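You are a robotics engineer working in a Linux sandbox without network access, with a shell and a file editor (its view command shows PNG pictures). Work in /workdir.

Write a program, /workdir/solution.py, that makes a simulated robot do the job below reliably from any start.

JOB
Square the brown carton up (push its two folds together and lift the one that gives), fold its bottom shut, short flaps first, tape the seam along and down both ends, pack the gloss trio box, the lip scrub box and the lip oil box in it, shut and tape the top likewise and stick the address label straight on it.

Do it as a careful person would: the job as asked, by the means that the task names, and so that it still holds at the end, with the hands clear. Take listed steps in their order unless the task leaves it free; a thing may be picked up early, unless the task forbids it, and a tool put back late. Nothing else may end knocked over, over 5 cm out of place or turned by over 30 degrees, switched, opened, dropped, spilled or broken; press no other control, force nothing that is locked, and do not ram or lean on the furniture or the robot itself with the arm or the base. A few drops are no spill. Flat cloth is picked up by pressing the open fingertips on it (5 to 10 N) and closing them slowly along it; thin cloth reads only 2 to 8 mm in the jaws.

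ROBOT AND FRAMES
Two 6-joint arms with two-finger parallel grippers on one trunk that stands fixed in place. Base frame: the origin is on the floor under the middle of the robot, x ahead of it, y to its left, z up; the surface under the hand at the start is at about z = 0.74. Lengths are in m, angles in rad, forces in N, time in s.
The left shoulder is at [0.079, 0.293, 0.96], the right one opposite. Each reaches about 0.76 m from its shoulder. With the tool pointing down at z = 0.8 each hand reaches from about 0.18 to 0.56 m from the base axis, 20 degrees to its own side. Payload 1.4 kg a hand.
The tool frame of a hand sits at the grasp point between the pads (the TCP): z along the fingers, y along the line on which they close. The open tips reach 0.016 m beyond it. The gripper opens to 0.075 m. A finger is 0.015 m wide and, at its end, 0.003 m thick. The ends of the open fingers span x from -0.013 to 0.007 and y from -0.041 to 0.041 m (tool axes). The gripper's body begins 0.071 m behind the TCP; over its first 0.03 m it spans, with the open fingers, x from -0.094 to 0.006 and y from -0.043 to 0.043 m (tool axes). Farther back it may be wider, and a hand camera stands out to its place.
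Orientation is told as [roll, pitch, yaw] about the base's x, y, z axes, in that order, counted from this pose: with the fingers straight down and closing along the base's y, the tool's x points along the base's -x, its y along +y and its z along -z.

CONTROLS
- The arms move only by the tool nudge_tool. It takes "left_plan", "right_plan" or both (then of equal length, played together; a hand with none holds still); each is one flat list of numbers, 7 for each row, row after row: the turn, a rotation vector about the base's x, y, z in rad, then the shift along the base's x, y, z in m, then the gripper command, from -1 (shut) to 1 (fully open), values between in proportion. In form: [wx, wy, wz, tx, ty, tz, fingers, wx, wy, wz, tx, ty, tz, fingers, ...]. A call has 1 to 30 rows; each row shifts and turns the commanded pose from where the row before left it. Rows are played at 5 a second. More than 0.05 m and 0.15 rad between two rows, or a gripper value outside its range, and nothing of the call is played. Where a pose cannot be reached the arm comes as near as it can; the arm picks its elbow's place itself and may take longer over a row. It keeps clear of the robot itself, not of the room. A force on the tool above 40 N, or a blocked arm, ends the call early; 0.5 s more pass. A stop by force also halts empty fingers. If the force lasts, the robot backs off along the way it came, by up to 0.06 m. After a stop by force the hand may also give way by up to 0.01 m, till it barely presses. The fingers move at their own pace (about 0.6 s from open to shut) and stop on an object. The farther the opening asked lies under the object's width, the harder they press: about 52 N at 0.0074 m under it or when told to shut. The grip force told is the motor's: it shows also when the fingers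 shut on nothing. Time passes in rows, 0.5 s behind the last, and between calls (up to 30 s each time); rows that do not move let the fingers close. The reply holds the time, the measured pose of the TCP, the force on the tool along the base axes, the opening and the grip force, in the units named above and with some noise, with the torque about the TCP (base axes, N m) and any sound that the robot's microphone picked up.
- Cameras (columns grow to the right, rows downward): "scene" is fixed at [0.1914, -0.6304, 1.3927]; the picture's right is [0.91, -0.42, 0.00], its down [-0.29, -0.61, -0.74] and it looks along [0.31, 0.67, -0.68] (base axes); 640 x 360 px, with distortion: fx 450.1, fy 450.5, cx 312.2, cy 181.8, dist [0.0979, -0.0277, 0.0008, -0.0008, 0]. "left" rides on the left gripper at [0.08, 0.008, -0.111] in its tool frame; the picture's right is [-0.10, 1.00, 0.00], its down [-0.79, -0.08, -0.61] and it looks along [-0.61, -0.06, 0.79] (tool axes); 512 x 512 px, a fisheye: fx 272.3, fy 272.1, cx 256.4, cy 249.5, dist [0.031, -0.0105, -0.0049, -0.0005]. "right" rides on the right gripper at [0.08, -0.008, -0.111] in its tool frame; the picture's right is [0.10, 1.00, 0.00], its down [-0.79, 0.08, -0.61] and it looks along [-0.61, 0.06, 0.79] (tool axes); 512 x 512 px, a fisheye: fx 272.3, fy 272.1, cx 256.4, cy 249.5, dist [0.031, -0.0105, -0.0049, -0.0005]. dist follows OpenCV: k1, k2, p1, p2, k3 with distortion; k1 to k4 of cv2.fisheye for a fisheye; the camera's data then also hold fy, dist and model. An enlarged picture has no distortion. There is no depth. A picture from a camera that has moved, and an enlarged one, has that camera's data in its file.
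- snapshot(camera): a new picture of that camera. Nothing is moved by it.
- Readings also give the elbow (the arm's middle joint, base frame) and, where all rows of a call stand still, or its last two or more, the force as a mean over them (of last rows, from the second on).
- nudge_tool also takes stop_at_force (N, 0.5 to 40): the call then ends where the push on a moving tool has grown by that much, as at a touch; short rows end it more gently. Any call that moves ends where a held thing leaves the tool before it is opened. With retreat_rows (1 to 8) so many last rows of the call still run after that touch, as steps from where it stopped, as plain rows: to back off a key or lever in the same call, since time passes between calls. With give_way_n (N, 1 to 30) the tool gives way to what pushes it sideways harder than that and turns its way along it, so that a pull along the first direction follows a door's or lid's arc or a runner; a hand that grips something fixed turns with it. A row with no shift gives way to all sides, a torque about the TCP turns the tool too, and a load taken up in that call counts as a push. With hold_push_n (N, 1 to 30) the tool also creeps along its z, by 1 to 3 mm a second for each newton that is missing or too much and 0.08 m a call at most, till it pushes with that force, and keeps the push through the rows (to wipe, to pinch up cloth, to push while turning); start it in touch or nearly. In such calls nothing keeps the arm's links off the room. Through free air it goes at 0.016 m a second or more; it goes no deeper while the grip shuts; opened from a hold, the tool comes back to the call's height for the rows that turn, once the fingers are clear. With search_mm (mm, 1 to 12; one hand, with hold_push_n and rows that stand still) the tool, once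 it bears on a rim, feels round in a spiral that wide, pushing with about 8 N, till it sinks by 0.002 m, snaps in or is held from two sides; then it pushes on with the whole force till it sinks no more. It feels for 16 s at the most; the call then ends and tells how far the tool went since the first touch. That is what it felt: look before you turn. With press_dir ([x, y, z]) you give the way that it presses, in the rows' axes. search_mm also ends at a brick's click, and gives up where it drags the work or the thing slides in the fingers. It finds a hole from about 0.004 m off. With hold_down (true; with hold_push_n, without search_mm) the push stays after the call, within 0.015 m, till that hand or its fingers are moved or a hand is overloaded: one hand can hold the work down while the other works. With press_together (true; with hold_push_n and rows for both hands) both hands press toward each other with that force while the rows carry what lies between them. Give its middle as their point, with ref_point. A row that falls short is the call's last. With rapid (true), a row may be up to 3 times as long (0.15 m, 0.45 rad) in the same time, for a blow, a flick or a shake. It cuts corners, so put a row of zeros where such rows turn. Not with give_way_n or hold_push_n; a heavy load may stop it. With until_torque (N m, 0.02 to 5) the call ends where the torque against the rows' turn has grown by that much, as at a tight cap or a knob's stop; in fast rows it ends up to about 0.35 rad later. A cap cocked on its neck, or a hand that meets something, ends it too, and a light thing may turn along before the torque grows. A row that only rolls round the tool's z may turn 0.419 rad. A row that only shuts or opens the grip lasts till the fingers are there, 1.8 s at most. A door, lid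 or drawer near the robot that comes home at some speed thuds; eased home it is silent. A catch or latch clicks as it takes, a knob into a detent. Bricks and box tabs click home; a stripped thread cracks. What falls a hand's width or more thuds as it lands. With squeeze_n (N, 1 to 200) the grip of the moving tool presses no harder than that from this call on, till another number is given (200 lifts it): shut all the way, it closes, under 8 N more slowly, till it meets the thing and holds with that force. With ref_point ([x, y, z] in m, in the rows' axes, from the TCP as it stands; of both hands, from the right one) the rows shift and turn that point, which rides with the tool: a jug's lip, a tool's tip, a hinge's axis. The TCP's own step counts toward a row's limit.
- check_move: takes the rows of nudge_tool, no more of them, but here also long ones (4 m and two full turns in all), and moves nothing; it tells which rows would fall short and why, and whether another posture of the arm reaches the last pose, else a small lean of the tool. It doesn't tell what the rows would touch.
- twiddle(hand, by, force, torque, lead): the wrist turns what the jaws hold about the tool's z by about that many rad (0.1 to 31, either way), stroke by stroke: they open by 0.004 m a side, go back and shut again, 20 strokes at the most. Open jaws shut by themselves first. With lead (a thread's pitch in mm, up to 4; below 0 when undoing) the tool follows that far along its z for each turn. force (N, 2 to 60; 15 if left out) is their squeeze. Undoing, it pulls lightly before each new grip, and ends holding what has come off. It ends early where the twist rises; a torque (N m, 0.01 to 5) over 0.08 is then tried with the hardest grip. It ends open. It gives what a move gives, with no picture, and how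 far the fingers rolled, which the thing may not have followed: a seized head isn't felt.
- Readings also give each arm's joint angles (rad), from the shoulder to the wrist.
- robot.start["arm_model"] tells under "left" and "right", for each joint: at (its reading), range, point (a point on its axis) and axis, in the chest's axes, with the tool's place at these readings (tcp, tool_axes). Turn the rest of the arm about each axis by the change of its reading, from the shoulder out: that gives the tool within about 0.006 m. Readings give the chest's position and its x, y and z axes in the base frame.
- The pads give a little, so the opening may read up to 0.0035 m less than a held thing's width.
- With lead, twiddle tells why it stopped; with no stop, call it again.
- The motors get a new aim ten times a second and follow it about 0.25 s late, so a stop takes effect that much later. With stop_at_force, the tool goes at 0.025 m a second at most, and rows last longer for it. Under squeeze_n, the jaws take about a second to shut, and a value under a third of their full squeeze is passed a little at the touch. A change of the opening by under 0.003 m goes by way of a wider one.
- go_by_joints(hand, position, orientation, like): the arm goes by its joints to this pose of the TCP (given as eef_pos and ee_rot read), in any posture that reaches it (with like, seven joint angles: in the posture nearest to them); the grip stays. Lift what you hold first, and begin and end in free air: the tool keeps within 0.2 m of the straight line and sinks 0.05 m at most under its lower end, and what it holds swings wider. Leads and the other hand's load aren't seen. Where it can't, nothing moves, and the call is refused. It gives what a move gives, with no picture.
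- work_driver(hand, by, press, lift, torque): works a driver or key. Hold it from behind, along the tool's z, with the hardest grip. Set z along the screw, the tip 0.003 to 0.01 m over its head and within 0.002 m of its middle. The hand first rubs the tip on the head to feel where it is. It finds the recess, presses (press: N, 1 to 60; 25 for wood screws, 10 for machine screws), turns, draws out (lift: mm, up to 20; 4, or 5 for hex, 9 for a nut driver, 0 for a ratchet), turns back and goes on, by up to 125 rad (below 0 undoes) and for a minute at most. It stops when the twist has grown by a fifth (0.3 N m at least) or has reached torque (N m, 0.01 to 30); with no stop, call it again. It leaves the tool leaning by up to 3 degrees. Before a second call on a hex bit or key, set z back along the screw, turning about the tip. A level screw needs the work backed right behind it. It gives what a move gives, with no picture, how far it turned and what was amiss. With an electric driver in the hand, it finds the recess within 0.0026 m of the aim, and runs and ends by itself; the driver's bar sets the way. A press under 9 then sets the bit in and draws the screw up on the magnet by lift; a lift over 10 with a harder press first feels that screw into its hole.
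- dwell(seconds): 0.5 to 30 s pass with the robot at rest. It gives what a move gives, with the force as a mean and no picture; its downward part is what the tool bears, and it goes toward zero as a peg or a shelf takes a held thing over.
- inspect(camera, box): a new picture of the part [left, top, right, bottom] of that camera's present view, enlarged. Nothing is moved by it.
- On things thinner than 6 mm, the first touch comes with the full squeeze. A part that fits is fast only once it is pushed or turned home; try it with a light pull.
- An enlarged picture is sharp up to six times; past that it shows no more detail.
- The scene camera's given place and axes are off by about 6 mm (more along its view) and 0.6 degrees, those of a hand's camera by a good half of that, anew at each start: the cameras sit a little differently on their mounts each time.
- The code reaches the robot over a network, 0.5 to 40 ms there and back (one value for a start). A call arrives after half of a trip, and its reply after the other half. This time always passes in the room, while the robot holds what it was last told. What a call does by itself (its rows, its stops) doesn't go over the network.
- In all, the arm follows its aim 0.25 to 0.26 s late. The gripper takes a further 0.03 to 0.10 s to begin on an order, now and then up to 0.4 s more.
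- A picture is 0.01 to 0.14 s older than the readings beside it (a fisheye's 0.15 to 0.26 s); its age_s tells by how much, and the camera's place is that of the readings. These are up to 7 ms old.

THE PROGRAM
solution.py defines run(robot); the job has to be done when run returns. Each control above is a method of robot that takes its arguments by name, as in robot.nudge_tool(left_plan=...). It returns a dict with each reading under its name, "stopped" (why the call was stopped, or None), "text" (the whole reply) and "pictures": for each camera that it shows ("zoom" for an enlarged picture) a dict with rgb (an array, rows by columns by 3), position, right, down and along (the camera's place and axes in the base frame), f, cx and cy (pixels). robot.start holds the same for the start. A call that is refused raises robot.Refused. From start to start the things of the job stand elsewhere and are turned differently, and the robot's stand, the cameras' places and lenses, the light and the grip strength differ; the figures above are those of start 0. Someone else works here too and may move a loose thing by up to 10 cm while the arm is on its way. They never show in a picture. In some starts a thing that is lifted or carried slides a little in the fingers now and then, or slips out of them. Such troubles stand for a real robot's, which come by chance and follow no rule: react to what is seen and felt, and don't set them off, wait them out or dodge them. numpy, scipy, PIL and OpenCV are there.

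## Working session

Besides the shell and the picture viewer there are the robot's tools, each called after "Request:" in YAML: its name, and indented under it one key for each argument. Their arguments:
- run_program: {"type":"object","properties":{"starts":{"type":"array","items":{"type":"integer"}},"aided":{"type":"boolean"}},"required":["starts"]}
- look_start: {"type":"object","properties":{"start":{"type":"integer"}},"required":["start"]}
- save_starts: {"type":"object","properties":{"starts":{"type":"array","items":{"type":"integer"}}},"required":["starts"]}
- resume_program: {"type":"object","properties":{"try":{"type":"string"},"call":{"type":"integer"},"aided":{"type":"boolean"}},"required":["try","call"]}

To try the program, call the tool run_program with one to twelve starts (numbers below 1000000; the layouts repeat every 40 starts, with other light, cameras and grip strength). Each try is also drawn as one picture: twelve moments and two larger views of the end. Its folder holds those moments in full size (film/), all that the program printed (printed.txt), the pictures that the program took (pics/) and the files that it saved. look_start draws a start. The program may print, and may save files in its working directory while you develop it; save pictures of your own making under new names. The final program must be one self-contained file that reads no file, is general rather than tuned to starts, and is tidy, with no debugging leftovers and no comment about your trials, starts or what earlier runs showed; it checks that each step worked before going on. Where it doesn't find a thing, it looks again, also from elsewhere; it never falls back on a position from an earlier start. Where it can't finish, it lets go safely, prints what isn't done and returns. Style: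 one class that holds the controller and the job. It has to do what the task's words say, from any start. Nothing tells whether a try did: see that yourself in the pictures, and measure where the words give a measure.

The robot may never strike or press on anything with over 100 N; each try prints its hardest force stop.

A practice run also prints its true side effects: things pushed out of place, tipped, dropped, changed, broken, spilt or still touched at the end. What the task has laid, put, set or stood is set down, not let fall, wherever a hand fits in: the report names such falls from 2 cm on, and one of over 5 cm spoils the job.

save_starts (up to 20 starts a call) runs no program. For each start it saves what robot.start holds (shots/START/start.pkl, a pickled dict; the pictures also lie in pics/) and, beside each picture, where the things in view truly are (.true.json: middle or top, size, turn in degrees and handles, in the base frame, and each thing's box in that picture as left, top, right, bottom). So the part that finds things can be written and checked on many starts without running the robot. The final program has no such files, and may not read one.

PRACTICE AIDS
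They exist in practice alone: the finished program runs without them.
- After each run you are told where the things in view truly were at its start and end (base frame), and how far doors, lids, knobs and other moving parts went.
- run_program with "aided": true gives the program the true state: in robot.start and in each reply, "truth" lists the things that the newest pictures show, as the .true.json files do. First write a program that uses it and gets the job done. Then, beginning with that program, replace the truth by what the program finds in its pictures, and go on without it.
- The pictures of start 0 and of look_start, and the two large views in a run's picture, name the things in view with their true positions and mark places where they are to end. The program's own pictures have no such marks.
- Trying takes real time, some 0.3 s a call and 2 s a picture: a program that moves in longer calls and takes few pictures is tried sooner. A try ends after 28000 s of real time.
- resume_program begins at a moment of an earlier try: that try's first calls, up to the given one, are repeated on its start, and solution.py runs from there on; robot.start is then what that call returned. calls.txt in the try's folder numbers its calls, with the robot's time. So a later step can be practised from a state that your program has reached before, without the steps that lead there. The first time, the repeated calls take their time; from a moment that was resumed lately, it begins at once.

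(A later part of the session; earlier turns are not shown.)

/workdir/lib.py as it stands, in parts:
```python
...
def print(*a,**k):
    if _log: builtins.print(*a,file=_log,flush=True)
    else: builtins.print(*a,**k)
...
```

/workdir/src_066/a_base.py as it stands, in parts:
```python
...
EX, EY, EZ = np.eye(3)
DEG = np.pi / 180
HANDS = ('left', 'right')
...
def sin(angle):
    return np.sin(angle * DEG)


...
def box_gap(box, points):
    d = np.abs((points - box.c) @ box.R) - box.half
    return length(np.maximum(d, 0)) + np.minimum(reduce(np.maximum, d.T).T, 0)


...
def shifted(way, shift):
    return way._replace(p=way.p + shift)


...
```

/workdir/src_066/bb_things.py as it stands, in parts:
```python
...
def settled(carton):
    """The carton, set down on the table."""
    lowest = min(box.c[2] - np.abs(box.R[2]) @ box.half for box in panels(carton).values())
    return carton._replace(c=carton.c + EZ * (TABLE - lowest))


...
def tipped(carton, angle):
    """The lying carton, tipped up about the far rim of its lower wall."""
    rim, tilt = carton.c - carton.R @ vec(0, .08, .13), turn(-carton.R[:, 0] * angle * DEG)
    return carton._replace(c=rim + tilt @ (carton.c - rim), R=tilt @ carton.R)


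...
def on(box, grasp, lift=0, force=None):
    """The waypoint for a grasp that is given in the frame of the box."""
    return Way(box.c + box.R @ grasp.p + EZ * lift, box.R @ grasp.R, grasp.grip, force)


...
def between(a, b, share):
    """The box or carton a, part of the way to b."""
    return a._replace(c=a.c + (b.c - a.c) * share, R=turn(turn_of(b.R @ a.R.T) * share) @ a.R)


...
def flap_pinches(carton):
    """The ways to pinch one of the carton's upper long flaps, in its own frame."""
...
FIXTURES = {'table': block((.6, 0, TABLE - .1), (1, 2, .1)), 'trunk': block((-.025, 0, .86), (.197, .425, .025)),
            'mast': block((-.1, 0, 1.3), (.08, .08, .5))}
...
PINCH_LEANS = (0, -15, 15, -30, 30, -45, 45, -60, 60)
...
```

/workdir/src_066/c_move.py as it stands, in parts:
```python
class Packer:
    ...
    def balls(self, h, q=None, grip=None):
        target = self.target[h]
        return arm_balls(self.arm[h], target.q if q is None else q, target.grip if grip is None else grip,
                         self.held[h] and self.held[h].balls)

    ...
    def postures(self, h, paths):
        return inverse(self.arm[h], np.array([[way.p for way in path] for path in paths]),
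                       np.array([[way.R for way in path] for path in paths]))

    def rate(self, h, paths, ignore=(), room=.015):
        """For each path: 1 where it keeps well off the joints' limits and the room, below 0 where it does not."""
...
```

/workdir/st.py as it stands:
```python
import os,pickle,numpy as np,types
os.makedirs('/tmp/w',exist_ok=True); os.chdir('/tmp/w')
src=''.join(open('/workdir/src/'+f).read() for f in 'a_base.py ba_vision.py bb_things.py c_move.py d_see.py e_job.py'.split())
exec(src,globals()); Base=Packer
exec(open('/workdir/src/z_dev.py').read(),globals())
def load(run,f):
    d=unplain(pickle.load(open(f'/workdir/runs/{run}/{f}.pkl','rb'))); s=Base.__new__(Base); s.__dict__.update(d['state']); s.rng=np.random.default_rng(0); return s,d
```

```bash
cd /workdir; grep -n "def find" -A62 src/d_see.py; grep -n "def is_taped" -A32 src/d_see.py; grep -n "def tape(" -B3 -A40 src/e_job.py; grep -n "def flap_pinches" -A14 src/*.py; ./lg.sh 066_start529 "STEP 6" 200 | head -14
```

```text
200:    def find(self, name, views):
201-        """Seeks a thing all over the table, in further pictures if need be."""
202-        R = self.room[name].R if name in self.room else self.table_top.R @ yawed(-90)
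203-        guess = Box(self.table_top.c + EZ * THINGS[name].half[2], R, THINGS[name].half)
204-        for glances in (None, FURTHER_GLANCES):
205-            views += self.overview(glances) if glances else []
206-            box, score = self.seek(name, views, guess, .7)
207-            if score > (.2 if name in ('label feeder', 'flat carton') else .3):
208-                self.room[name] = box
209-                return
210-        raise Trouble(f'the {name} is not found')
211-
212-    def recognize(self, name, views):
213-        """Takes the thing's place from pictures that show it from near by; tells whether it was where it was thought."""
214-        before = self.room[name]
215-        box, score = self.seek(name, views, before, .13)
216-        box, fit = self.fit_thing(name, box, views, *((.004, 14) if name in BOXES else (.008, 24)))
217-        if score < .24 or np.nanmean(fit.support) < .15:
218-            return None
219-        self.room[name] = box
220-        return apart(before, box)
221-
222-    def locate(self, name, *hands):
223-        """Looks at a thing from near by, again if it has been moved, and all over the table if it is gone."""
224-        for _ in range(4):
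225-            moved_by = self.recognize(name, [self.look(h, corners(self.room[name]), ignore=[name]) for h in hands])
226-            if moved_by is None:
227-                self.find(name, self.overview(GLANCES))
228-            elif moved_by < .045:
229-                return self.room[name]
230-        raise Trouble(f'the {name} is not seen clearly')
231-
232-    def see_gun_in_hand(self):
233-        """Corrects the grasp by what the gun has slid and turned in the jaws."""
234-        view, (name, _, grasp, _, _), (p, R) = self.snap('right'), self.held['right'], self.pose('right')[:2]
235-
236-        def grasp_at(x):
237-            return grasp._replace(p=grasp.p + vec(x[0], 0, x[1]), R=turn(EY * x[2] * DEG) @ grasp.R)
238-
239-        def model(x, eye):
240-            axes = R @ grasp_at(x).R.T
241-            return placed(GUN_EDGES, p - axes @ grasp_at(x).p, axes), []
242-
243-        fit = self.fit([view], [], model, vec(.005, .004, 1.5), 40, WOBBLE / 3)
244-        self.hold('right', name, self.held['right'].origin, grasp_at(fit.x))
245-
246-    def set_carton(self, carton):
247-        self.carton = carton
248-        self.room.pop('flat carton', None)
249-        self.room.update(panels(carton))
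250-
251-    def fit_carton(self, guess, views, skew, flaps):
252-        """How well a carton near the guess fits the pictures, that carton and the cameras; skew and flaps are spreads."""
253-        def carton_at(x):
254-            return settled(Carton(guess.c + vec(x[0], x[1], 0), yawed(x[2]) @ guess.R, guess.skew + x[3],
255-                                  guess.flaps + vec(x[4:], OPEN)))
256-
257-        def model(x, eye):
258-            boxes = panels(carton_at(x)).values()
259-            return edges_of(boxes, .016), boxes
260-
261-        fit = self.fit(views, [], model, np.r_[.02, .02, 8, skew, np.ones(4) * flaps], 80)
262-        points = model(fit.x, None)[0].points
330:    def is_taped(self):
331-        return np.convolve(self.bare_seam(), np.ones(3)).max() < 3
332-
333-    def see_packed(self, name):
334-        """How far a box lies beside its place in the carton, as far as that matters; None if its colour is not seen there."""
335-        c, R, _, _ = self.carton
336-        points = c + square_grid(20, .005) * (1, .7, 0) @ R.T
337-        for side in (0, -1, 1):
338-            view = self.look('left', points[::8, ::8].reshape(-1, 3), (0, 25), side=EZ + R[:, 1] * side)
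339-            if np.sum(likeness(self.tints_at(view, points, panels(self.carton).values()), THINGS[name].colours[0]) > .25) > 35:
340-                break
341-        else:
342-            return None
343-        if name != 'lip scrub box':
344-            return np.zeros(3)
345-        place = stowed(self.carton, name)
346-        top, score = self.seek('lip scrub top', [view], place._replace(c=place.c + EZ * place.half[2]), .03, range(-15, 16, 5))
347-        top, fit = self.fit_thing('lip scrub top', top, [view], .004, 14, WOBBLE / 20)
348-        _, carton, (camera,) = self.fit_carton(self.carton, [view], 1, 3)
349-        middle = camera.p + camera.R @ ((top.c - fit.cameras[0].p) @ fit.cameras[0].R)
350-        return (middle - stowed(carton, name).c) * (1, 1, 0) * (score > .2)
694-        self.rest('left')
695-        self.move({'right': [self.gun_way(along + .035, top - .045, 48), self.gun_way(along + .035, .05, 55)]}, .08)
696-
697:    def tape(self):
698-        """Tapes the upper end, once more if the tape has gaps, and lays the gun down."""
699-        for tries in range(3):
700-            if self.carton.flaps[0, 2:].min() > 72:
701-                if self.is_taped():
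702-                    break
703-                if self.passes > 1:
704-                    print('Not done: the tape has gaps.')
705-                    break
706-            self.rest('left')
707-            self.take_gun()
708-            self.go('right', self.gun_way(-.18, -.03, 72), .6)
709-            self.see_gun_in_hand()
710-            self.move({'right': self.gun_way(-.175, -.042, 72)}, .04)
711-            self.settle('right')
712-            self.passes += 1
713-            self.lay_tape()
714-            try:
715-                self.put('right', self.held['right'].origin)
716-            except Trouble:
717-                self.withdraw()
718-            self.see_carton([self.carton._replace(flaps=vec(FOLDED, self.carton.flaps[1]))], flaps=(.1, .1, 6, 6))
719-        else:
720-            raise Trouble('the tape does not hold')
721-        for kind in FLAP_OF:
722-            self.set_flaps(kind, 90)
723-        if not tries:
724-            self.put_gun_back()
725-        self.passes = 0
726-
727-    # ------------------------------------------------------------ packing and labelling
728-
729-    def stow(self, name, grasp, off=None):
730-        """Lays the box that is held in the carton, or takes up one that lies `off` beside its place there and sets it right.
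731-
732-        The hand passes the flaps' rim with its broad palm first, then with its camera.
733-        """
734-        (c, R, _, _), across = self.carton, STOWAGE[name][0]
735-        lean_axis, rim = np.cross(unit(at_height(c - ARMS['left'].root, 0)), EZ), c[2] + .05 + FLAP
736-
737-        def path(option):
src/bb_things.py:191:def flap_pinches(carton):
src/bb_things.py-192-    """The ways to pinch one of the carton's upper long flaps, in its own frame."""
src/bb_things.py-193-    pinches = []
src/bb_things.py-194-    for along, lean, side, flip in product((0, -.045, .045, -.075, .075), PINCH_LEANS, (1, -1), (1, -1)):
src/bb_things.py-195-        flap = mix(EZ, -EY * side, carton.flaps[0, 2 + (side < 0)])
src/bb_things.py-196-        R = frame_zy(mix(-flap, EX, lean), np.cross(flap, EX) * flip)
src/bb_things.py-197-        pinches.append(Way(vec(along, .0815 * side, .05) + flap * .062, R, .4))
src/bb_things.py-198-    return pinches
src/bb_things.py-199-
src/bb_things.py-200-
src/bb_things.py-201-def gun_grasps(side):
src/bb_things.py-202-    """The ways to take the gun's handle: with the hand's camera toward the nose (-1) or away from it (1)."""
src/bb_things.py-203-    return [Way(vec(-.045, -.017, -.004), frame_zy(mix(-EZ, EX, lean), EY * side), .6)
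src/bb_things.py-204-            for lean in ((15, 20, 10) if side < 0 else (0, 10, 20, 30, -10, 40))]
src/bb_things.py-205-
S6 285 t571
  #56 346,-128,871 u86,-50,0 skew 2 92,95,90,90/0,1,1,1 | guess off 4,2,-1 0,0,-2 | fit 0.47/3 err 1,-1,-1 0,0,0 2 2,6,9,-27 tape:2073
stopped 370 take_gun:1940<tape:2062<logged:2412 stopped in row 9 (right hand): held thing left tool; comma
STOP pick:1401<take_gun:1940 747.1 stopped in row 9 (right hand): held thing left tool; commanded pose is now measured one
TROUBLE T a move was stopped (stopped in row 9 (right hand): held thing left tool; commanded pose is now measured one) ['tape:2062', 'take_gun:1940', 'pick:1401', 'move:867', 'play:2386', 'play:835']
  #60 346,-128,870 u86,-51,0 skew 2 92,95,90,90/0,1,1,1 | guess off 1,-1,0 0,0,0 | fit 0.46/6 err 7,1,0 0,0,0 1 -1,12,8,-30 work:2247
  #61 recognize tape gun 0.71 0.44 moved 15 err 3,-2 0.5 at 29,-560 -30 locate:1230
  #65 346,-130,871 u87,-50,0 skew 2 92,95,90,90/0,1,0,2 | guess off 6,2,-1 0,0,0 | fit 0.45/3 err 5,-2,-1 0,0,1 1 -3,-7,10,4 tape:2073
  #67 seam #################################################...#######
S7 461 t931
  #69 392,-11,854 u1,3,-100 skew 2 91,93,90,90/1,1,0,1 | guess off -2,1,3 -2,1,0 | fit 0.51/3 err 4,-4,1 -2,1,0 -1 -2,-3,-2,-2 roll:1760
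  #71 381,-9,793 u95,-31,0 skew -2 1,1,0,1/92,91,90,90 | guess off 9,-1,0 0,0,2 | fit 0.54/3 err 5,2,0 0,0,-1 -0 0,0,0,0 roll:1760
  #73 380,-11,793 u95,-31,0 skew -2 1,1,-13,-16/92,90,90,90 | guess off 6,4,0 0,0,-1 | fit 0.57/2 err 7,1,0 0,0,0 -0 1,0,-1,-1 spread_long_flaps:1863
S8 501 t1029
```

View /workdir/runs/066_start527/film.png

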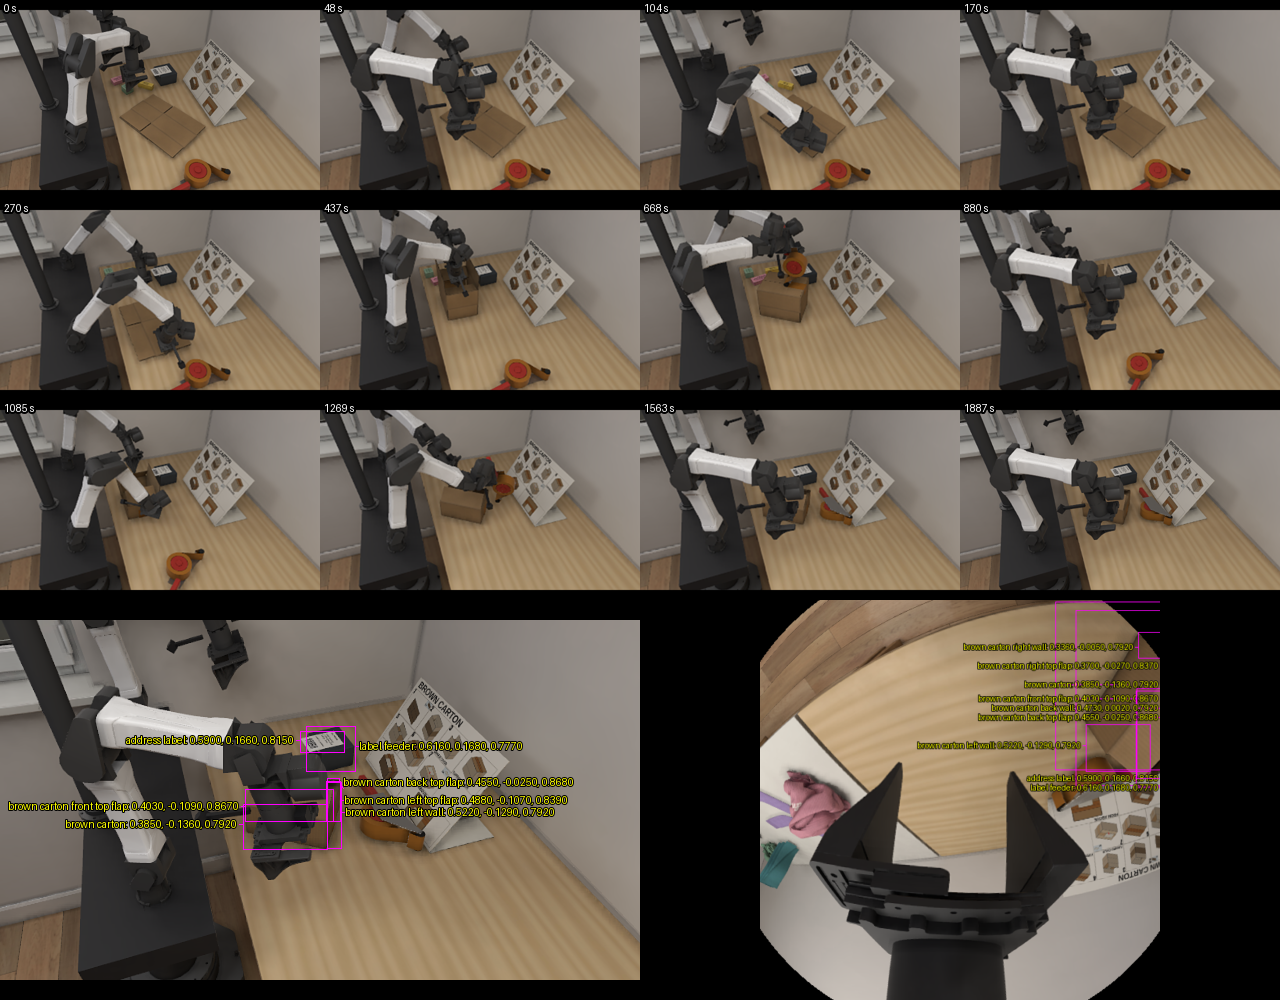

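```bash
cd /workdir; cat > t80.py <<'E'
from st import *
s,d=load('066_start493','step3')
self=s
goal = settled(self.carton._replace(c=self.spots['short flaps'].c, R=self.spots['short flaps'].R))
start, lies, paths = self.carton, self.carton.R[2, 2] < .5, []
hover = goal._replace(c=goal.c - goal.R[:, 1] * .065 * lies)
for tilt in (22, 34):
    tilts = [tipped(start, tilt * share) for share in (0, .5, 1)]
    stages = [(settled(between(tilts[-1], hover, share)), .005 + lies * min(.01 + .1 * share, .038)) for share in np.linspace(0, 1, 6)]
    for grasp in flap_pinches(start):
        first, *up = [on(state, grasp, .016 * sin(tilt))._replace(R=tilts[-1].R @ grasp.R) for state in tilts]
        paths.append([shifted(first, start.R[:, 2] * .032), first, *up,*[on(state, grasp, lift, EZ * lies) for state, lift in stages], on(goal, grasp), on(goal, grasp, .05)])
np.set_printoptions(precision=3,suppress=True,linewidth=200)
print(start.c,start.R[:,2],start.skew,goal.c,{k:v.c for k,v in s.spots.items()},PINCH_LEANS)
for h in HANDS:
    a=self.rate(h,[w[:2] for w in paths],('arm',),.006); b=self.rate(h,paths,('carton','arm'))
    sc=np.minimum(a,b)-np.linspace(0,.3,len(paths))
    for i in np.argsort(-sc)[:6]:
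        q,m=self.postures(h,[paths[i]])
        c,r=self.balls(h,q[0],.4)
        print(h,i,round(sc[i],2),round(a[i],2),round(b[i],2),paths[i][0].p,paths[i][0].R[:,2],paths[i][0].R[:,0],'q',(q[0,0]/DEG).round(),'m',(m.min()/DEG).round(),{k:round((box_gap(s.room[k],c)-r).min(),3) for k in FIXTURES})
E
python3 t80.py; sed -n 215,250p src/bb_things.py; python3 tw.py 066_start529:67 2>&1 | tail -3
```

```text
[ 0.299 -0.008  0.823] [-0.994  0.113  0.   ] -8.959813279645992 [ 0.39 -0.04  0.87] {'squaring': array([ 0.29 , -0.14 ,  0.747]), 'short flaps': array([ 0.39 , -0.04 ,  0.747]), 'long flaps': array([ 0.42 , -0.08 ,  0.747]), 'packing': array([ 0.38 , -0.01 ,  0.747])} (0, -15, 15, -30, 30, -45, 45, -60, 60)
left 18 -0.02 -0.01 -0.01 [0.156 0.009 0.747] [ 0.741 -0.588 -0.324] [ 0.559  0.808 -0.187] q [-104.   56.  152.  -78.   31.   42.] m -0.0 {'table': np.float64(-0.028), 'trunk': np.float64(-0.064), 'mast': np.float64(-0.026)}
left 204 -0.25 -0.08 -0.03 [0.156 0.009 0.91 ] [ 0.521 -0.771 -0.366] [ 0.681  0.634 -0.366] q [-97. -13. 166. -35.  53.  48.] m 9.0 {'table': np.float64(0.137), 'trunk': np.float64(-0.008), 'mast': np.float64(0.016)}
left 240 -0.28 -0.08 -0.03 [0.161 0.053 0.91 ] [ 0.521 -0.771 -0.366] [ 0.681  0.634 -0.366] q [-97. -30. 174. -26.  53.  48.] m 0.0 {'table': np.float64(0.137), 'trunk': np.float64(-0.008), 'mast': np.float64(0.036)}
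left 212 -0.29 -0.11 -0.11 [0.156 0.009 0.91 ] [ 0.327 -0.909 -0.259] [ 0.793  0.413 -0.448] q [-89. -12. 177. -59.  73.  57.] m -2.0 {'table': np.float64(0.138), 'trunk': np.float64(-0.007), 'mast': np.float64(0.058)}
left 32 -0.29 -0.26 -0.26 [0.156 0.009 0.907] [ 0.371 -0.914 -0.164] [ 0.869  0.404 -0.284] q [-93.  13. 180. -93.  66.  68.] m -5.0 {'table': np.float64(0.129), 'trunk': np.float64(-0.016), 'mast': np.float64(0.051)}
left 60 -0.33 -0.28 -0.28 [0.161 0.053 0.907] [ 0.584 -0.778 -0.232] [ 0.744  0.627 -0.232] q [-103.   -7.  180.  -62.   43.   60.] m -6.0 {'table': np.float64(0.132), 'trunk': np.float64(-0.013), 'mast': np.float64(0.032)}
right 20 -0.1 -0.09 -0.09 [0.156 0.009 0.907] [ 0.744  0.627 -0.232] [-0.584  0.778  0.232] q [ 90.  16. 176. -81. 138. 119.] m -2.0 {'table': np.float64(0.121), 'trunk': np.float64(-0.024), 'mast': np.float64(0.013)}
right 59 -0.13 -0.08 -0.08 [0.161 0.053 0.747] [ 0.732  0.628 -0.264] [ 0.571 -0.777 -0.264] q [ 99.  61. 140. -83. 145. -51.] m -2.0 {'table': np.float64(-0.027), 'trunk': np.float64(-0.063), 'mast': np.float64(-0.011)}
right 165 -0.19 -0.06 -0.06 [ 0.148 -0.066  0.907] [ 0.744  0.627 -0.232] [ 0.584 -0.778 -0.232] q [110.  -5. 171. -41. 156. -44.] m -1.0 {'table': np.float64(0.132), 'trunk': np.float64(-0.013), 'mast': np.float64(-0.016)}
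right 56 -0.32 -0.02 -0.28 [0.161 0.053 0.907] [ 0.744  0.627 -0.232] [-0.584  0.778  0.232] q [ 88.  19. 166. -74. 136. 118.] m -6.0 {'table': np.float64(0.121), 'trunk': np.float64(-0.024), 'mast': np.float64(0.018)}
right 101 -0.39 -0.3 -0.3 [ 0.151 -0.036  0.907] [ 0.567  0.807 -0.164] [ 0.756 -0.589 -0.284] q [102.  12. 179. -87. 136. -63.] m -6.0 {'table': np.float64(0.129), 'trunk': np.float64(-0.016), 'mast': np.float64(0.024)}
right 281 -0.41 -0.18 -0.18 [ 0.151 -0.036  0.91 ] [ 0.523  0.812 -0.259] [ 0.68  -0.581 -0.448] q [ 98. -14. 177. -53. 130. -49.] m -4.0 {'table': np.float64(0.138), 'trunk': np.float64(-0.007), 'mast': np.float64(0.028)}
        'short flaps': Work((.39, -.01), ACROSS, np.array([[0, 0, 0, .17]]), .095, 1),
        'long flaps': Work((.42, -.04), ASLANT, np.array([[0, 0, 0, .19]]), .13, 1),
        'packing': Work('short flaps', ACROSS, np.array(list(product((-.075, .075), (-.045, .045), [0], [.06]))), .085, .445)}
# The table, as far as it might reach, and the robot's own trunk.
FIXTURES = {'table': block((.6, 0, TABLE - .1), (1, 2, .1)), 'trunk': block((-.025, 0, .86), (.197, .425, .025)),
            'mast': block((-.1, 0, 1.3), (.08, .08, .5))}
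# Balls that cover a small box and the hand over it.
BOX_ROOM = np.array([[0, 0, 0, .07], [0, 0, .11, .105]])
# Where each hand works most easily.
HANDY = {'left': vec(.35, .26, TABLE), 'right': vec(.4, -.46, TABLE)}
# The leans of a hand that packs a box, that only moves it, that takes it from far off, and that pinches a flap.
UPRIGHT = (0, 4, -4)
LEANING = UPRIGHT + (15, -15, 25, -25, 35, -35, 45, -45)
STRETCHED = (55, 53, 50, 47)
PINCH_LEANS = (0, -15, 15, -30, 30, -45, 45, -60, 60)
# The rolls of a hand that pushes a flap with the side of its fingers.
FLAP_ROLLS = (0, 180, 30, -30, 150, 210)
# Where each box lies in the carton: across it, and over its floor.
STOWAGE = {'gloss trio box': (-.028, 0), 'lip scrub box': (-.034, .026), 'lip oil box': (.034, 0)}
# Azimuth and pitch of the pictures that give the overview.
GLANCES = {'left': ((-40, 3), (-45, 44), (0, 14), (-10, 44)), 'right': ((-35, 8), (-25, 42), (20, 34), (45, 5))}
FURTHER_GLANCES = {'left': ((-70, 25), (-25, 25), (15, 0)), 'right': ((-5, 15), (50, 25), (75, 0))}
```

```bash
cd /workdir; sed -n 206,216p src/bb_things.py; grep -n "def plan_spots\|def spot_for\|def find_spot\|self.spots\[.*\] =" src/*.py; grep -n "def survey" -A75 src/e_job.py | head -110; grep -n "^def poke" -A10 src/*.py; grep -n "^def tip(" -A8 src/*.py; cat > t81.py <<'E'
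from st import *
import glob
seen={}
for f in sorted(glob.glob('/workdir/runs/06[2-6]_start*/step3.pkl')):
    run=f.split('/')[-2]
    try: s,d=load(run,'step3')
    except Exception as e: continue
    seen[int(run.split('start')[1])%40]=(run,s.spots['squaring'].c[:2].round(2).tolist(),s.carton.c[:2].round(3).tolist())
for k,v in sorted(seen.items(),key=lambda kv:kv[1][2][0])[:12]: print(k,v)
print(len(seen))
E
python3 t81.py
```

```text
# Balls that cover the flat carton, and these with the room that squaring it up takes.
FLAT_BALLS = np.array([[x, y, 0, .06] for x in np.linspace(-.15, .15, 5) for y in (-.09, 0, .09)])
SQUARING_BALLS = np.vstack([FLAT_BALLS, [[-.225, y, 0, .07] for y in (-.085, .085)], [[-.28, .045, .04, .07], [.2, 0, 0, .07]]])
ACROSS, ASLANT = -90, -32
# Where a kind of work is best done: a place or that of other work, the carton's yaw, balls that cover the room that it takes,
# the least distance from the table's edge, and the greatest from the left arm's root.
Work = namedtuple('Work', 'wish yaw balls margin reach')
WORK = {'squaring': Work((.41, -.14), ACROSS, SQUARING_BALLS, .11, 1),
        'short flaps': Work((.39, -.01), ACROSS, np.array([[0, 0, 0, .17]]), .095, 1),
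        'long flaps': Work((.42, -.04), ASLANT, np.array([[0, 0, 0, .19]]), .13, 1),
src/e_job.py:193:            self.spots[work] = Box(at_height(spot, flat.c[2]), yawed(yaw), flat.half)
161:    def survey(self):
162-        """Finds the table and the things on it, and gauges the arms."""
163-        self.room = dict(FIXTURES, unseen=block((.6, 0, TABLE), (.45, 1, .1)))
164-        views = self.overview(GLANCES)
165-        self.gauge_wood(views)
166-        self.chart_room(views)
167-        self.find('flat carton', views)
168-        for _ in range(3):
169-            aim = self.room['flat carton'].c
170-            gauges = [view for h in HANDS for view in self.gauge(h, aim, 8)]
171-            self.find('flat carton', views + gauges)
172-            if length(self.room['flat carton'].c - aim) < .045:
173-                break
174-        self.calibrate(gauges, True)
175-        views += gauges
176-        self.calibrate(views, False)
177-        self.chart_room(views)
178-        for name in (*BOXES, 'label feeder', 'tape gun'):
179-            self.find(name, views)
180-        del self.room['unseen']
181-        self.gun_home = self.locate('tape gun', 'right')
182-        self.rest('right')
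183-        self.locate('label feeder', 'left')
184-
185-    def make_room(self):
186-        """Chooses the places for the work and takes the boxes out of them."""
187-        loose, flat, feeder = (*BOXES, 'flat carton'), self.room['flat carton'], self.room['label feeder']
188-        way_to_label = feeder.c - feeder.R[:, 1] * vec(.1, .15, .2)[:, None], np.zeros(3)
189-        for work, (wish, yaw, balls, margin, reach) in WORK.items():
190-            balls = np.c_[balls[:, :3] @ yawed(yaw).T, balls[:, 3]]
191-            wish = self.spots[wish].c if wish in WORK else vec(*wish, 0)
192-            spot = self.free_spot(wish, balls, margin, loose, way_to_label if work == 'long flaps' else None, reach)
193-            self.spots[work] = Box(at_height(spot, flat.c[2]), yawed(yaw), flat.half)
194-        zone = [(self.spots[work], WORK[work].balls) for work in WORK]
195-        zone += [(between(flat, self.spots['squaring'], share), FLAT_BALLS) for share in (.2, .4, .6, .8)]
196-        zone += [(self.spots['long flaps'], np.array([[0, .15, 0, .09]]))]
197-        self.zone = (np.vstack([box.c + balls[:, :3] @ box.R.T for box, balls in zone]),
198-                     np.hstack([balls[:, 3] for _, balls in zone]))
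199-        for name in sorted(BOXES, key=lambda name: length(self.room[name].c - ARMS['left'].root)):
200-            self.park(name)
201-
202-    def way_round(self, flat, goal):
203-        """The goal of the flat carton or, where it would catch on something, a place to slide it to first."""
204-        sheet = square_grid(10, .1).reshape(-1, 3) * flat.half + EZ * .03
205-        solids = self.room['label feeder']._replace(half=FEEDER.half), self.room['leaflet']
206-        stages = [goal._replace(c=goal.c + vec(x, y, 0)) for x in (-.01, -.035, -.06) for y in (-.2, -.14, -.07, 0, .07, .14, .2)]
207-
208-        def cost(stage):
209-            swept = [between(stage, end, share) for end in (flat, goal) for share in np.linspace(0, 1, 7)]
210-            lacks = [max(.015 - min(box_gap(solid, box.c + sheet @ box.R.T).min() for solid in solids), 0) for box in swept]
211-            return max(lacks) + np.mean(lacks) + .02 * (apart(flat, stage) + apart(stage, goal)) + .003 * (stage is not goal)
212-
213-        return min([goal, *stages], key=cost)
214-
215-    def lay_flat(self):
216-        """Slides the flat carton to its place, with a fold toward each hand."""
217-        for tries in range(6):
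218-            flat, goal = self.locate('flat carton', *HANDS), self.spots['squaring']
219-            if apart(flat, goal) < .025 + .004 * tries:
220-                return
221-            goal = goal if tries % 3 == 2 else self.way_round(flat, goal)
222-            options = {h: holds_at([vec(k * x, y, .002) for x in (.16, .11, .06, -.06) for y in (0, -.09, .09)])
223-                       for h, k in zip(HANDS, (-1, 1))}
224-            places = [between(flat, goal, share) for share in (0, .5, 1)]
225-            holds = self.choose_pair(options, lambda h, hold: [finger_on(h, flat, hold, .035)]
226-                                     + [finger_on(h, box, hold) for box in places], ('flat carton',))
227-            self.slide('flat carton', goal, holds, 5)
228-        raise Trouble('the flat carton does not come to its place')
229-
230-    # ------------------------------------------------------------ the carton
231-
232-    def square(self):
233-        for _ in range(2):
234-            if self.carton is None or self.carton.skew > 8:
235-                self.open_tube()
236-        if abs(self.carton.skew) > 14:
src/a_base.py:205:def poke(p, R, way, force=None):
src/a_base.py-206-    """Shut fingers, with the corner of their tip that leads along `way` at p."""
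src/a_base.py-207-    return tip(p, R, -1, force, TIP + np.clip(3 * way @ R, -1, 1) * vec(.006, .003, 0))
src/a_base.py-208-
src/a_base.py-209-
src/a_base.py-210-def shifted(way, shift):
src/a_base.py-211-    return way._replace(p=way.p + shift)
src/a_base.py-212-
src/a_base.py-213-
src/a_base.py-214-def fan(z, x, spreads=(12, 24), rolls=range(0, 360, 30)):
src/a_base.py-215-    """Tool orientations round the direction z, the nearest first."""
src/a_base.py:200:def tip(p, R, grip=None, force=None, at=TIP):
src/a_base.py-201-    """The waypoint that puts the tool's point `at` at p."""
src/a_base.py-202-    return Way(p - R @ at, R, grip, force, at)
src/a_base.py-203-
src/a_base.py-204-
src/a_base.py-205-def poke(p, R, way, force=None):
src/a_base.py-206-    """Shut fingers, with the corner of their tip that leads along `way` at p."""
src/a_base.py-207-    return tip(p, R, -1, force, TIP + np.clip(3 * way @ R, -1, 1) * vec(.006, .003, 0))
src/a_base.py-208-
3 ('066_start523', [0.28, -0.09], [0.294, 0.027])
13 ('066_start493', [0.29, -0.14], [0.299, -0.008])
15 ('066_start495', [0.3, -0.18], [0.304, -0.112])
12 ('065_start492', [0.33, -0.21], [0.341, -0.133])
28 ('065_start508', [0.36, -0.19], [0.362, -0.059])
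27 ('062_start427', [0.37, -0.14], [0.378, -0.079])
6 ('066_start526', [0.39, -0.17], [0.38, -0.024])
19 ('062_start419', [0.36, -0.14], [0.382, 0.011])
39 ('063_start439', [0.37, -0.12], [0.387, -0.05])
23 ('066_start503', [0.39, -0.24], [0.388, -0.098])
5 ('066_start485', [0.39, -0.14], [0.393, -0.02])
34 ('063_start434', [0.38, -0.12], [0.394, 0.014])
40
```

View /workdir/runs/066_start493/film.png

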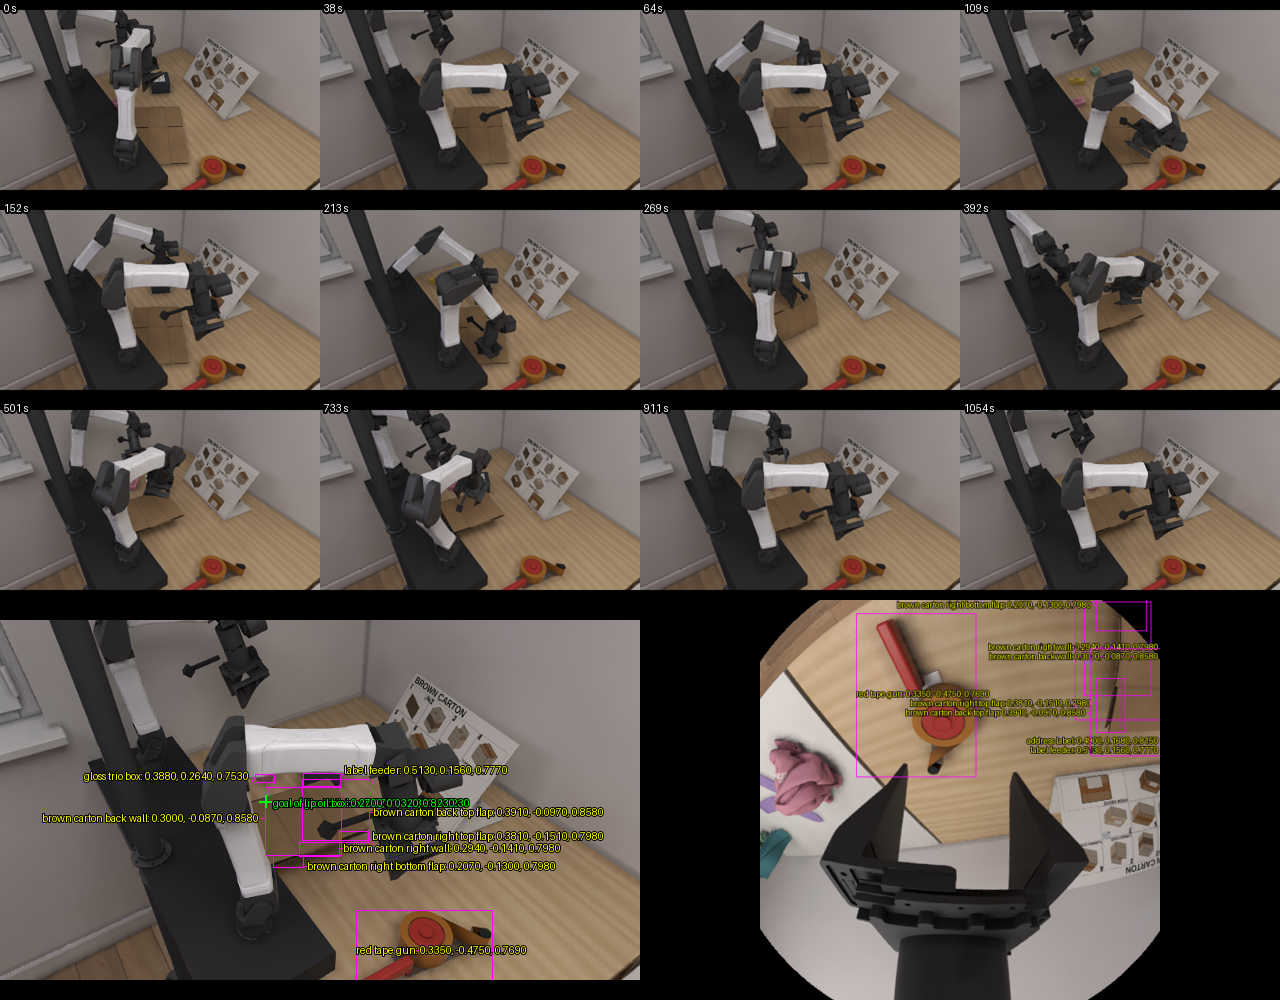

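```bash
cd /workdir; cat tw.py | head -30; grep -n "def bare_seam" -A22 src/d_see.py
```

```text
from nv import *
# tw.py RUN:N ... : rectified unfolded seam (both pictures N-1 and N)
out=[]
for a in sys.argv[1:]:
    run,ns=a.split(':')
    for n in map(int,ns.split(',')):
        row=[]
        for k,m in ((-1,n-1),(1,n)):
            s,v,d=load(pic(run,m)); c,R,_,_=s.carton; cam=s.camera(v)
            along,across=np.meshgrid(np.arange(0,.185,.0007)*k,np.arange(.045,-.045,-.0007))
            if k<0: along=along[:,::-1]
            P=c+np.stack([np.clip(along,-.1135,.1135),across,TOP-np.maximum(np.abs(along)-.1135,0)],-1)@R.T
            px=project(cam,P).astype(np.float32); row.append(cv2.remap(d['rgb'][:,:,::-1].copy(),px[...,0],px[...,1],cv2.INTER_CUBIC))
        im=np.hstack(row); im=np.clip(im*(150/np.median(im[...,2])),0,255).astype(np.uint8); cv2.putText(im,f'{run[9:]}:{n}',(2,12),0,.45,(255,255,255),1); out.append(im)
while len(out)%2: out.append(out[0]*0)
cv2.imwrite('v/m.png',np.vstack([np.hstack(out[i:i+2]) for i in range(0,len(out),2)]))
317:    def bare_seam(self):
318-        """For places 5 mm apart, along the seam and down both ends: whether they look like the card beside them."""
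319-        (c, R, _, _), contrast = self.carton, np.nan
320-        along, across = np.meshgrid(np.linspace(-.145, .145, 59), (-.045, -.011, .011, .045))
321-        points = c + np.stack([np.clip(along, -.114, .114), across, TOP - np.maximum(np.abs(along) - .114, 0)], -1) @ R.T
322-        normals = np.where(np.abs(along[..., None]) > .114, np.sign(along[..., None]) * R[:, 0], EZ)
323-        for h, k in zip(HANDS, (-1, 1)):
324-            view = self.look(h, points[:, along[0] * k > .02].reshape(-1, 3), (25, 80), (), R[:, 0] * k * 4 + EZ * 2, .5)
325-            tint = self.tints_at(view, points, [body_of(self.carton)])
326-            tint[dot(unit(self.camera(view).p - points), normals) < .3] = np.nan
327-            contrast = np.fmax(contrast, length((tint[1:3] - tint[::3]) * (.3, 1, 1)).min(0))
328-        return contrast < .08
329-
330-    def is_taped(self):
331-        return np.convolve(self.bare_seam(), np.ones(3)).max() < 3
332-
333-    def see_packed(self, name):
334-        """How far a box lies beside its place in the carton, as far as that matters; None if its colour is not seen there."""
335-        c, R, _, _ = self.carton
336-        points = c + square_grid(20, .005) * (1, .7, 0) @ R.T
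337-        for side in (0, -1, 1):
338-            view = self.look('left', points[::8, ::8].reshape(-1, 3), (0, 25), side=EZ + R[:, 1] * side)
339-            if np.sum(likeness(self.tints_at(view, points, panels(self.carton).values()), THINGS[name].colours[0]) > .25) > 35:
```

View /workdir/v/m.png

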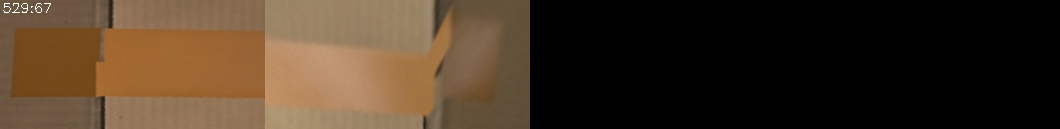

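```bash
cd /workdir; grep -n "^def lying" -A10 src/*.py; grep -n "^def panels" -A24 src/*.py;  grep -n "^def settled" -A8 src/*.py; grep -n "^def mix\|^def frame_zx\|^def frame_zy" -A5 src/a_base.py; grep -n "def attempt" -A45 src/e_job.py; grep -n "def work" -A32 src/e_job.py; cat dr.sh; ./lg.sh 066_start523 "STEP 3" 200 | head -12; ./lg.sh 066_start495 "STEP 3" 200 | head -6; grep -n "def see_carton" -A36 src/d_see.py
```

```text
src/bb_things.py:113:def lying(flat, skew):
src/bb_things.py-114-    """The tube that the flat carton makes when its lower wall stays in place; its bottom counts as the upper end."""
src/bb_things.py-115-    u, w, _ = flat.R.T
src/bb_things.py-116-    return settled(Carton(flat.c - u * .08 * (1 - sin(skew)), np.c_[u, EZ, -w], skew, np.zeros((2, 4))))
src/bb_things.py-117-
src/bb_things.py-118-
src/bb_things.py-119-def tipped(carton, angle):
src/bb_things.py-120-    """The lying carton, tipped up about the far rim of its lower wall."""
src/bb_things.py-121-    rim, tilt = carton.c - carton.R @ vec(0, .08, .13), turn(-carton.R[:, 0] * angle * DEG)
src/bb_things.py-122-    return carton._replace(c=rim + tilt @ (carton.c - rim), R=tilt @ carton.R)
src/bb_things.py-123-
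src/bb_things.py:85:def panels(carton):
src/bb_things.py-86-    """The carton's walls and flaps, by name."""
src/bb_things.py-87-    (u, f, w), found = carton.R.T, {}
src/bb_things.py-88-    across, square = mix(f, u, carton.skew), mix(u, -f, carton.skew)
src/bb_things.py-89-    for i, (middle, inward) in enumerate(((u * .11, -square), (u * -.11, square), (across * .08, -f), (across * -.08, f))):
src/bb_things.py-90-        kind, width, height = ('short', .08, .0465) if i < 2 else ('long', .11, .05)
src/bb_things.py-91-        side = np.cross(w, inward)
src/bb_things.py-92-        found[f'carton wall {i}'] = Box(carton.c + middle - inward * BOARD / 2, np.stack([inward, side, w], 1),
src/bb_things.py-93-                                        vec(BOARD / 2, width + .002, height))
src/bb_things.py-94-        for end, out, angle in zip(('upper', 'lower'), (w, -w), carton.flaps[:, i]):
src/bb_things.py-95-            along, face = mix(out, inward, angle), mix(inward, -out, angle)
src/bb_things.py-96-            found[f'carton {end} {kind} flap {i}'] = Box(
src/bb_things.py-97-                carton.c + middle + out * height + along * FLAP / 2 - face * BOARD / 2,
src/bb_things.py-98-                np.stack([face, side, along], 1), vec(BOARD / 2, width - .002, FLAP / 2))
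src/bb_things.py-99-    return found
src/bb_things.py-100-
src/bb_things.py-101-
src/bb_things.py-102-def body_of(carton):
src/bb_things.py-103-    """The carton without its flaps, as one solid."""
src/bb_things.py-104-    return Box(carton.c, carton.R, vec(.113, .083, .053))
src/bb_things.py-105-
src/bb_things.py-106-
src/bb_things.py-107-def settled(carton):
src/bb_things.py-108-    """The carton, set down on the table."""
src/bb_things.py-109-    lowest = min(box.c[2] - np.abs(box.R[2]) @ box.half for box in panels(carton).values())
src/bb_things.py:107:def settled(carton):
src/bb_things.py-108-    """The carton, set down on the table."""
src/bb_things.py-109-    lowest = min(box.c[2] - np.abs(box.R[2]) @ box.half for box in panels(carton).values())
src/bb_things.py-110-    return carton._replace(c=carton.c + EZ * (TABLE - lowest))
src/bb_things.py-111-
src/bb_things.py-112-
src/bb_things.py-113-def lying(flat, skew):
src/bb_things.py-114-    """The tube that the flat carton makes when its lower wall stays in place; its bottom counts as the upper end."""
src/bb_things.py-115-    u, w, _ = flat.R.T
56:def mix(a, b, angle):
57-    """The direction a, turned by the angle toward the direction b, which is square to it."""
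58-    return a * cos(angle) + b * sin(angle)
59-
60-
61-def heading(angle):
--
85:def frame_zx(z, x):
86-    z = unit(z)
87-    x = unit(x - z * (x @ z))
88-    return np.c_[x, np.cross(z, x), z]
89-
90-
91:def frame_zy(z, y):
92-    return frame_zx(z, np.cross(y, z))
93-
94-
95-def at_height(p, z):
96-    return vec(p[0], p[1], z)
875:    def attempt(self, name, step):
876-        for _ in range(7):
877-            try:
878-                step()
879-                return True
880-            except (Trouble, ValueError, self.robot.Refused) as trouble:
881-                print(f'Trying to {name}: {trouble}.')
882-            self.withdraw()
883-            if any(self.held.values()):
884-                break
885-            if self.carton:
886-                with suppress(Trouble):
887-                    self.see_carton([self.carton._replace(flaps=vec(stage, self.carton.flaps[1])) for stage in STAGES], 6, 12)
888-        return False
889-
890-    def work(self):
891-        steps = self.steps()
892-        while steps and self.attempt(*steps[0]):
893-            steps.pop(0)
894-        self.withdraw()
895-        if steps:
896-            print('Not done:', '; '.join(name for name, _ in steps))
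897-
898-
899-def run(robot):
900-    Packer(robot).work()
890:    def work(self):
891-        steps = self.steps()
892-        while steps and self.attempt(*steps[0]):
893-            steps.pop(0)
894-        self.withdraw()
895-        if steps:
896-            print('Not done:', '; '.join(name for name, _ in steps))
897-
898-
899-def run(robot):
900-    Packer(robot).work()
#!/bin/sh
# two dry runs in parallel: dr.sh "1 3" "6 9"
export OMP_NUM_THREADS=1; cd /workdir
timeout 560 python3 dry.py $1 > v/d1.txt 2>&1 &
timeout 560 python3 dry.py $2 > v/d2.txt 2>&1; wait; cat v/d1.txt v/d2.txt | cut -c1-190
S3 244 t486
TROUBLE T right arm cannot reach its place ['stand_up:1710', 'place_carton:1704', 'lead_carton:1685', 'arrive:1003', 'go:974']
  #50 295,31,823 u-4,-100,0 skew -3 -1,1,0,1/0,0,0,0 | guess off -1,-3,-1 0,0,0 | fit 0.49/6 err 0,2,0 0,0,0 1 90,90,3,38 work:2247
  #52 355,-125,871 u6,-100,0 skew 8 -1,1,1,1/0,-1,0,1 | guess off 15,-5,-1 0,0,-3 | fit 0.59/3 err 3,3,-1 0,0,0 0 1,-1,-1,1 lead_carton:1696
S4 271 t552
  #54 351,-126,871 u10,-99,0 skew 2 94,95,-1,-2/0,0,1,0 | guess off 6,5,-1 0,0,-3 | fit 0.58/1 err 2,3,-1 0,0,-1 -0 2,3,1,0 fold_short_flaps:1903
S5 312 t655
  #56 416,-161,871 u84,-54,0 skew 2 94,95,0,-1/0,0,1,1 | guess off 4,1,-1 0,0,1 | fit 0.60/3 err 4,1,-1 0,0,0 -0 0,3,-2,1 lead_carton:1696
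  #58 410,-164,871 u85,-52,0 skew 2 94,95,52,52/0,0,0,2 | guess off 10,4,-1 0,0,-1 | fit 0.63/1 err 4,-1,-1 0,0,0 -0 1,3,0,0 fold_long_flaps:1916
S6 358 t747
stopped 401 lay_tape:2028<tape:2068<logged:2412 stopped in row 11 (left hand): arm was blocked (hand on something 
stopped 402 lay_tape:2028<tape:2068<logged:2412 stopped in row 3 (left hand): arm was blocked (hand on something o
S3 152 t289
SHORT 156 arrive:1004<lead_carton:1685<place_carton:1704 left row 1 (row 1: arm would meet robot's body; short by 0.011 m and 0.035 rad)
SHORT 157 arrive:1004<lead_carton:1685<place_carton:1704 left row 1 (row 1: arm would meet robot's body; short by 0.01 m and 0.035 rad)
SHORT 158 arrive:1004<lead_carton:1685<place_carton:1704 left row 1 (row 1: arm would meet robot's body; short by 0.019 m and 0.07 rad)
SHORT 159 arrive:1004<lead_carton:1685<place_carton:1704 left row 1 (row 1: arm would meet robot's body; short by 0.01 m and 0.035 rad)
SHORT 160 arrive:1004<lead_carton:1685<place_carton:1704 left row 1 (row 1: arm would meet robot's body; short by 0.017 m and 0.07 rad)
294:    def see_carton(self, others=(), skew=2, flaps=3):
295-        """Takes the carton's place and angles from new pictures; it may also be in one of the other states."""
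296-        for tries in range(4):
297-            states = [self.carton, *others]
298-            points = np.vstack([corners(box) for box in panels(self.carton).values()])
299-            views = [self.look(h, points, (25, 65), ['carton']) for h in HANDS]
300-            fits = [self.fit_carton(state, views, skew, flaps) for state in states]
301-            if max(fit[0] for fit in fits) < .45:
302-                for c, R, *angles in states * (24 * (1 + min(tries, 1)) // len(states)):
303-                    x, y, yaw = self.rng.normal(size=3) * (.06, .06, 12 + 20 * tries)
304-                    guess = Carton(c + vec(x, y, 0), yawed(yaw) @ R, *angles)
305-                    fits.append(self.fit_carton(guess, views, skew + 3 * tries, flaps))
306-            support, carton, cameras = max(fits, key=lambda fit: fit[0])
307-            if support > .3 and carton.R[2, 2] > .5 and carton.flaps[0, 2:].min() < 80:
308-                scanned = self.scan_flaps(carton, views, cameras)
309-                if np.abs(scanned.flaps - carton.flaps).max() > 10:
310-                    support, carton, _ = self.fit_carton(scanned, views, 2, 3)
311-            if support > .36 and self.on_table(carton.c, .03):
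312-                self.set_carton(faced_up(carton))
313-            if support > .38 and length(carton.c - states[0].c) < .05 and length(turn_of(carton.R @ states[0].R.T)) < .5:
314-                return views
315-        raise Trouble('the carton is not seen clearly')
316-
317-    def bare_seam(self):
318-        """For places 5 mm apart, along the seam and down both ends: whether they look like the card beside them."""
319-        (c, R, _, _), contrast = self.carton, np.nan
320-        along, across = np.meshgrid(np.linspace(-.145, .145, 59), (-.045, -.011, .011, .045))
321-        points = c + np.stack([np.clip(along, -.114, .114), across, TOP - np.maximum(np.abs(along) - .114, 0)], -1) @ R.T
322-        normals = np.where(np.abs(along[..., None]) > .114, np.sign(along[..., None]) * R[:, 0], EZ)
323-        for h, k in zip(HANDS, (-1, 1)):
324-            view = self.look(h, points[:, along[0] * k > .02].reshape(-1, 3), (25, 80), (), R[:, 0] * k * 4 + EZ * 2, .5)
325-            tint = self.tints_at(view, points, [body_of(self.carton)])
326-            tint[dot(unit(self.camera(view).p - points), normals) < .3] = np.nan
327-            contrast = np.fmax(contrast, length((tint[1:3] - tint[::3]) * (.3, 1, 1)).min(0))
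328-        return contrast < .08
329-
330-    def is_taped(self):
```

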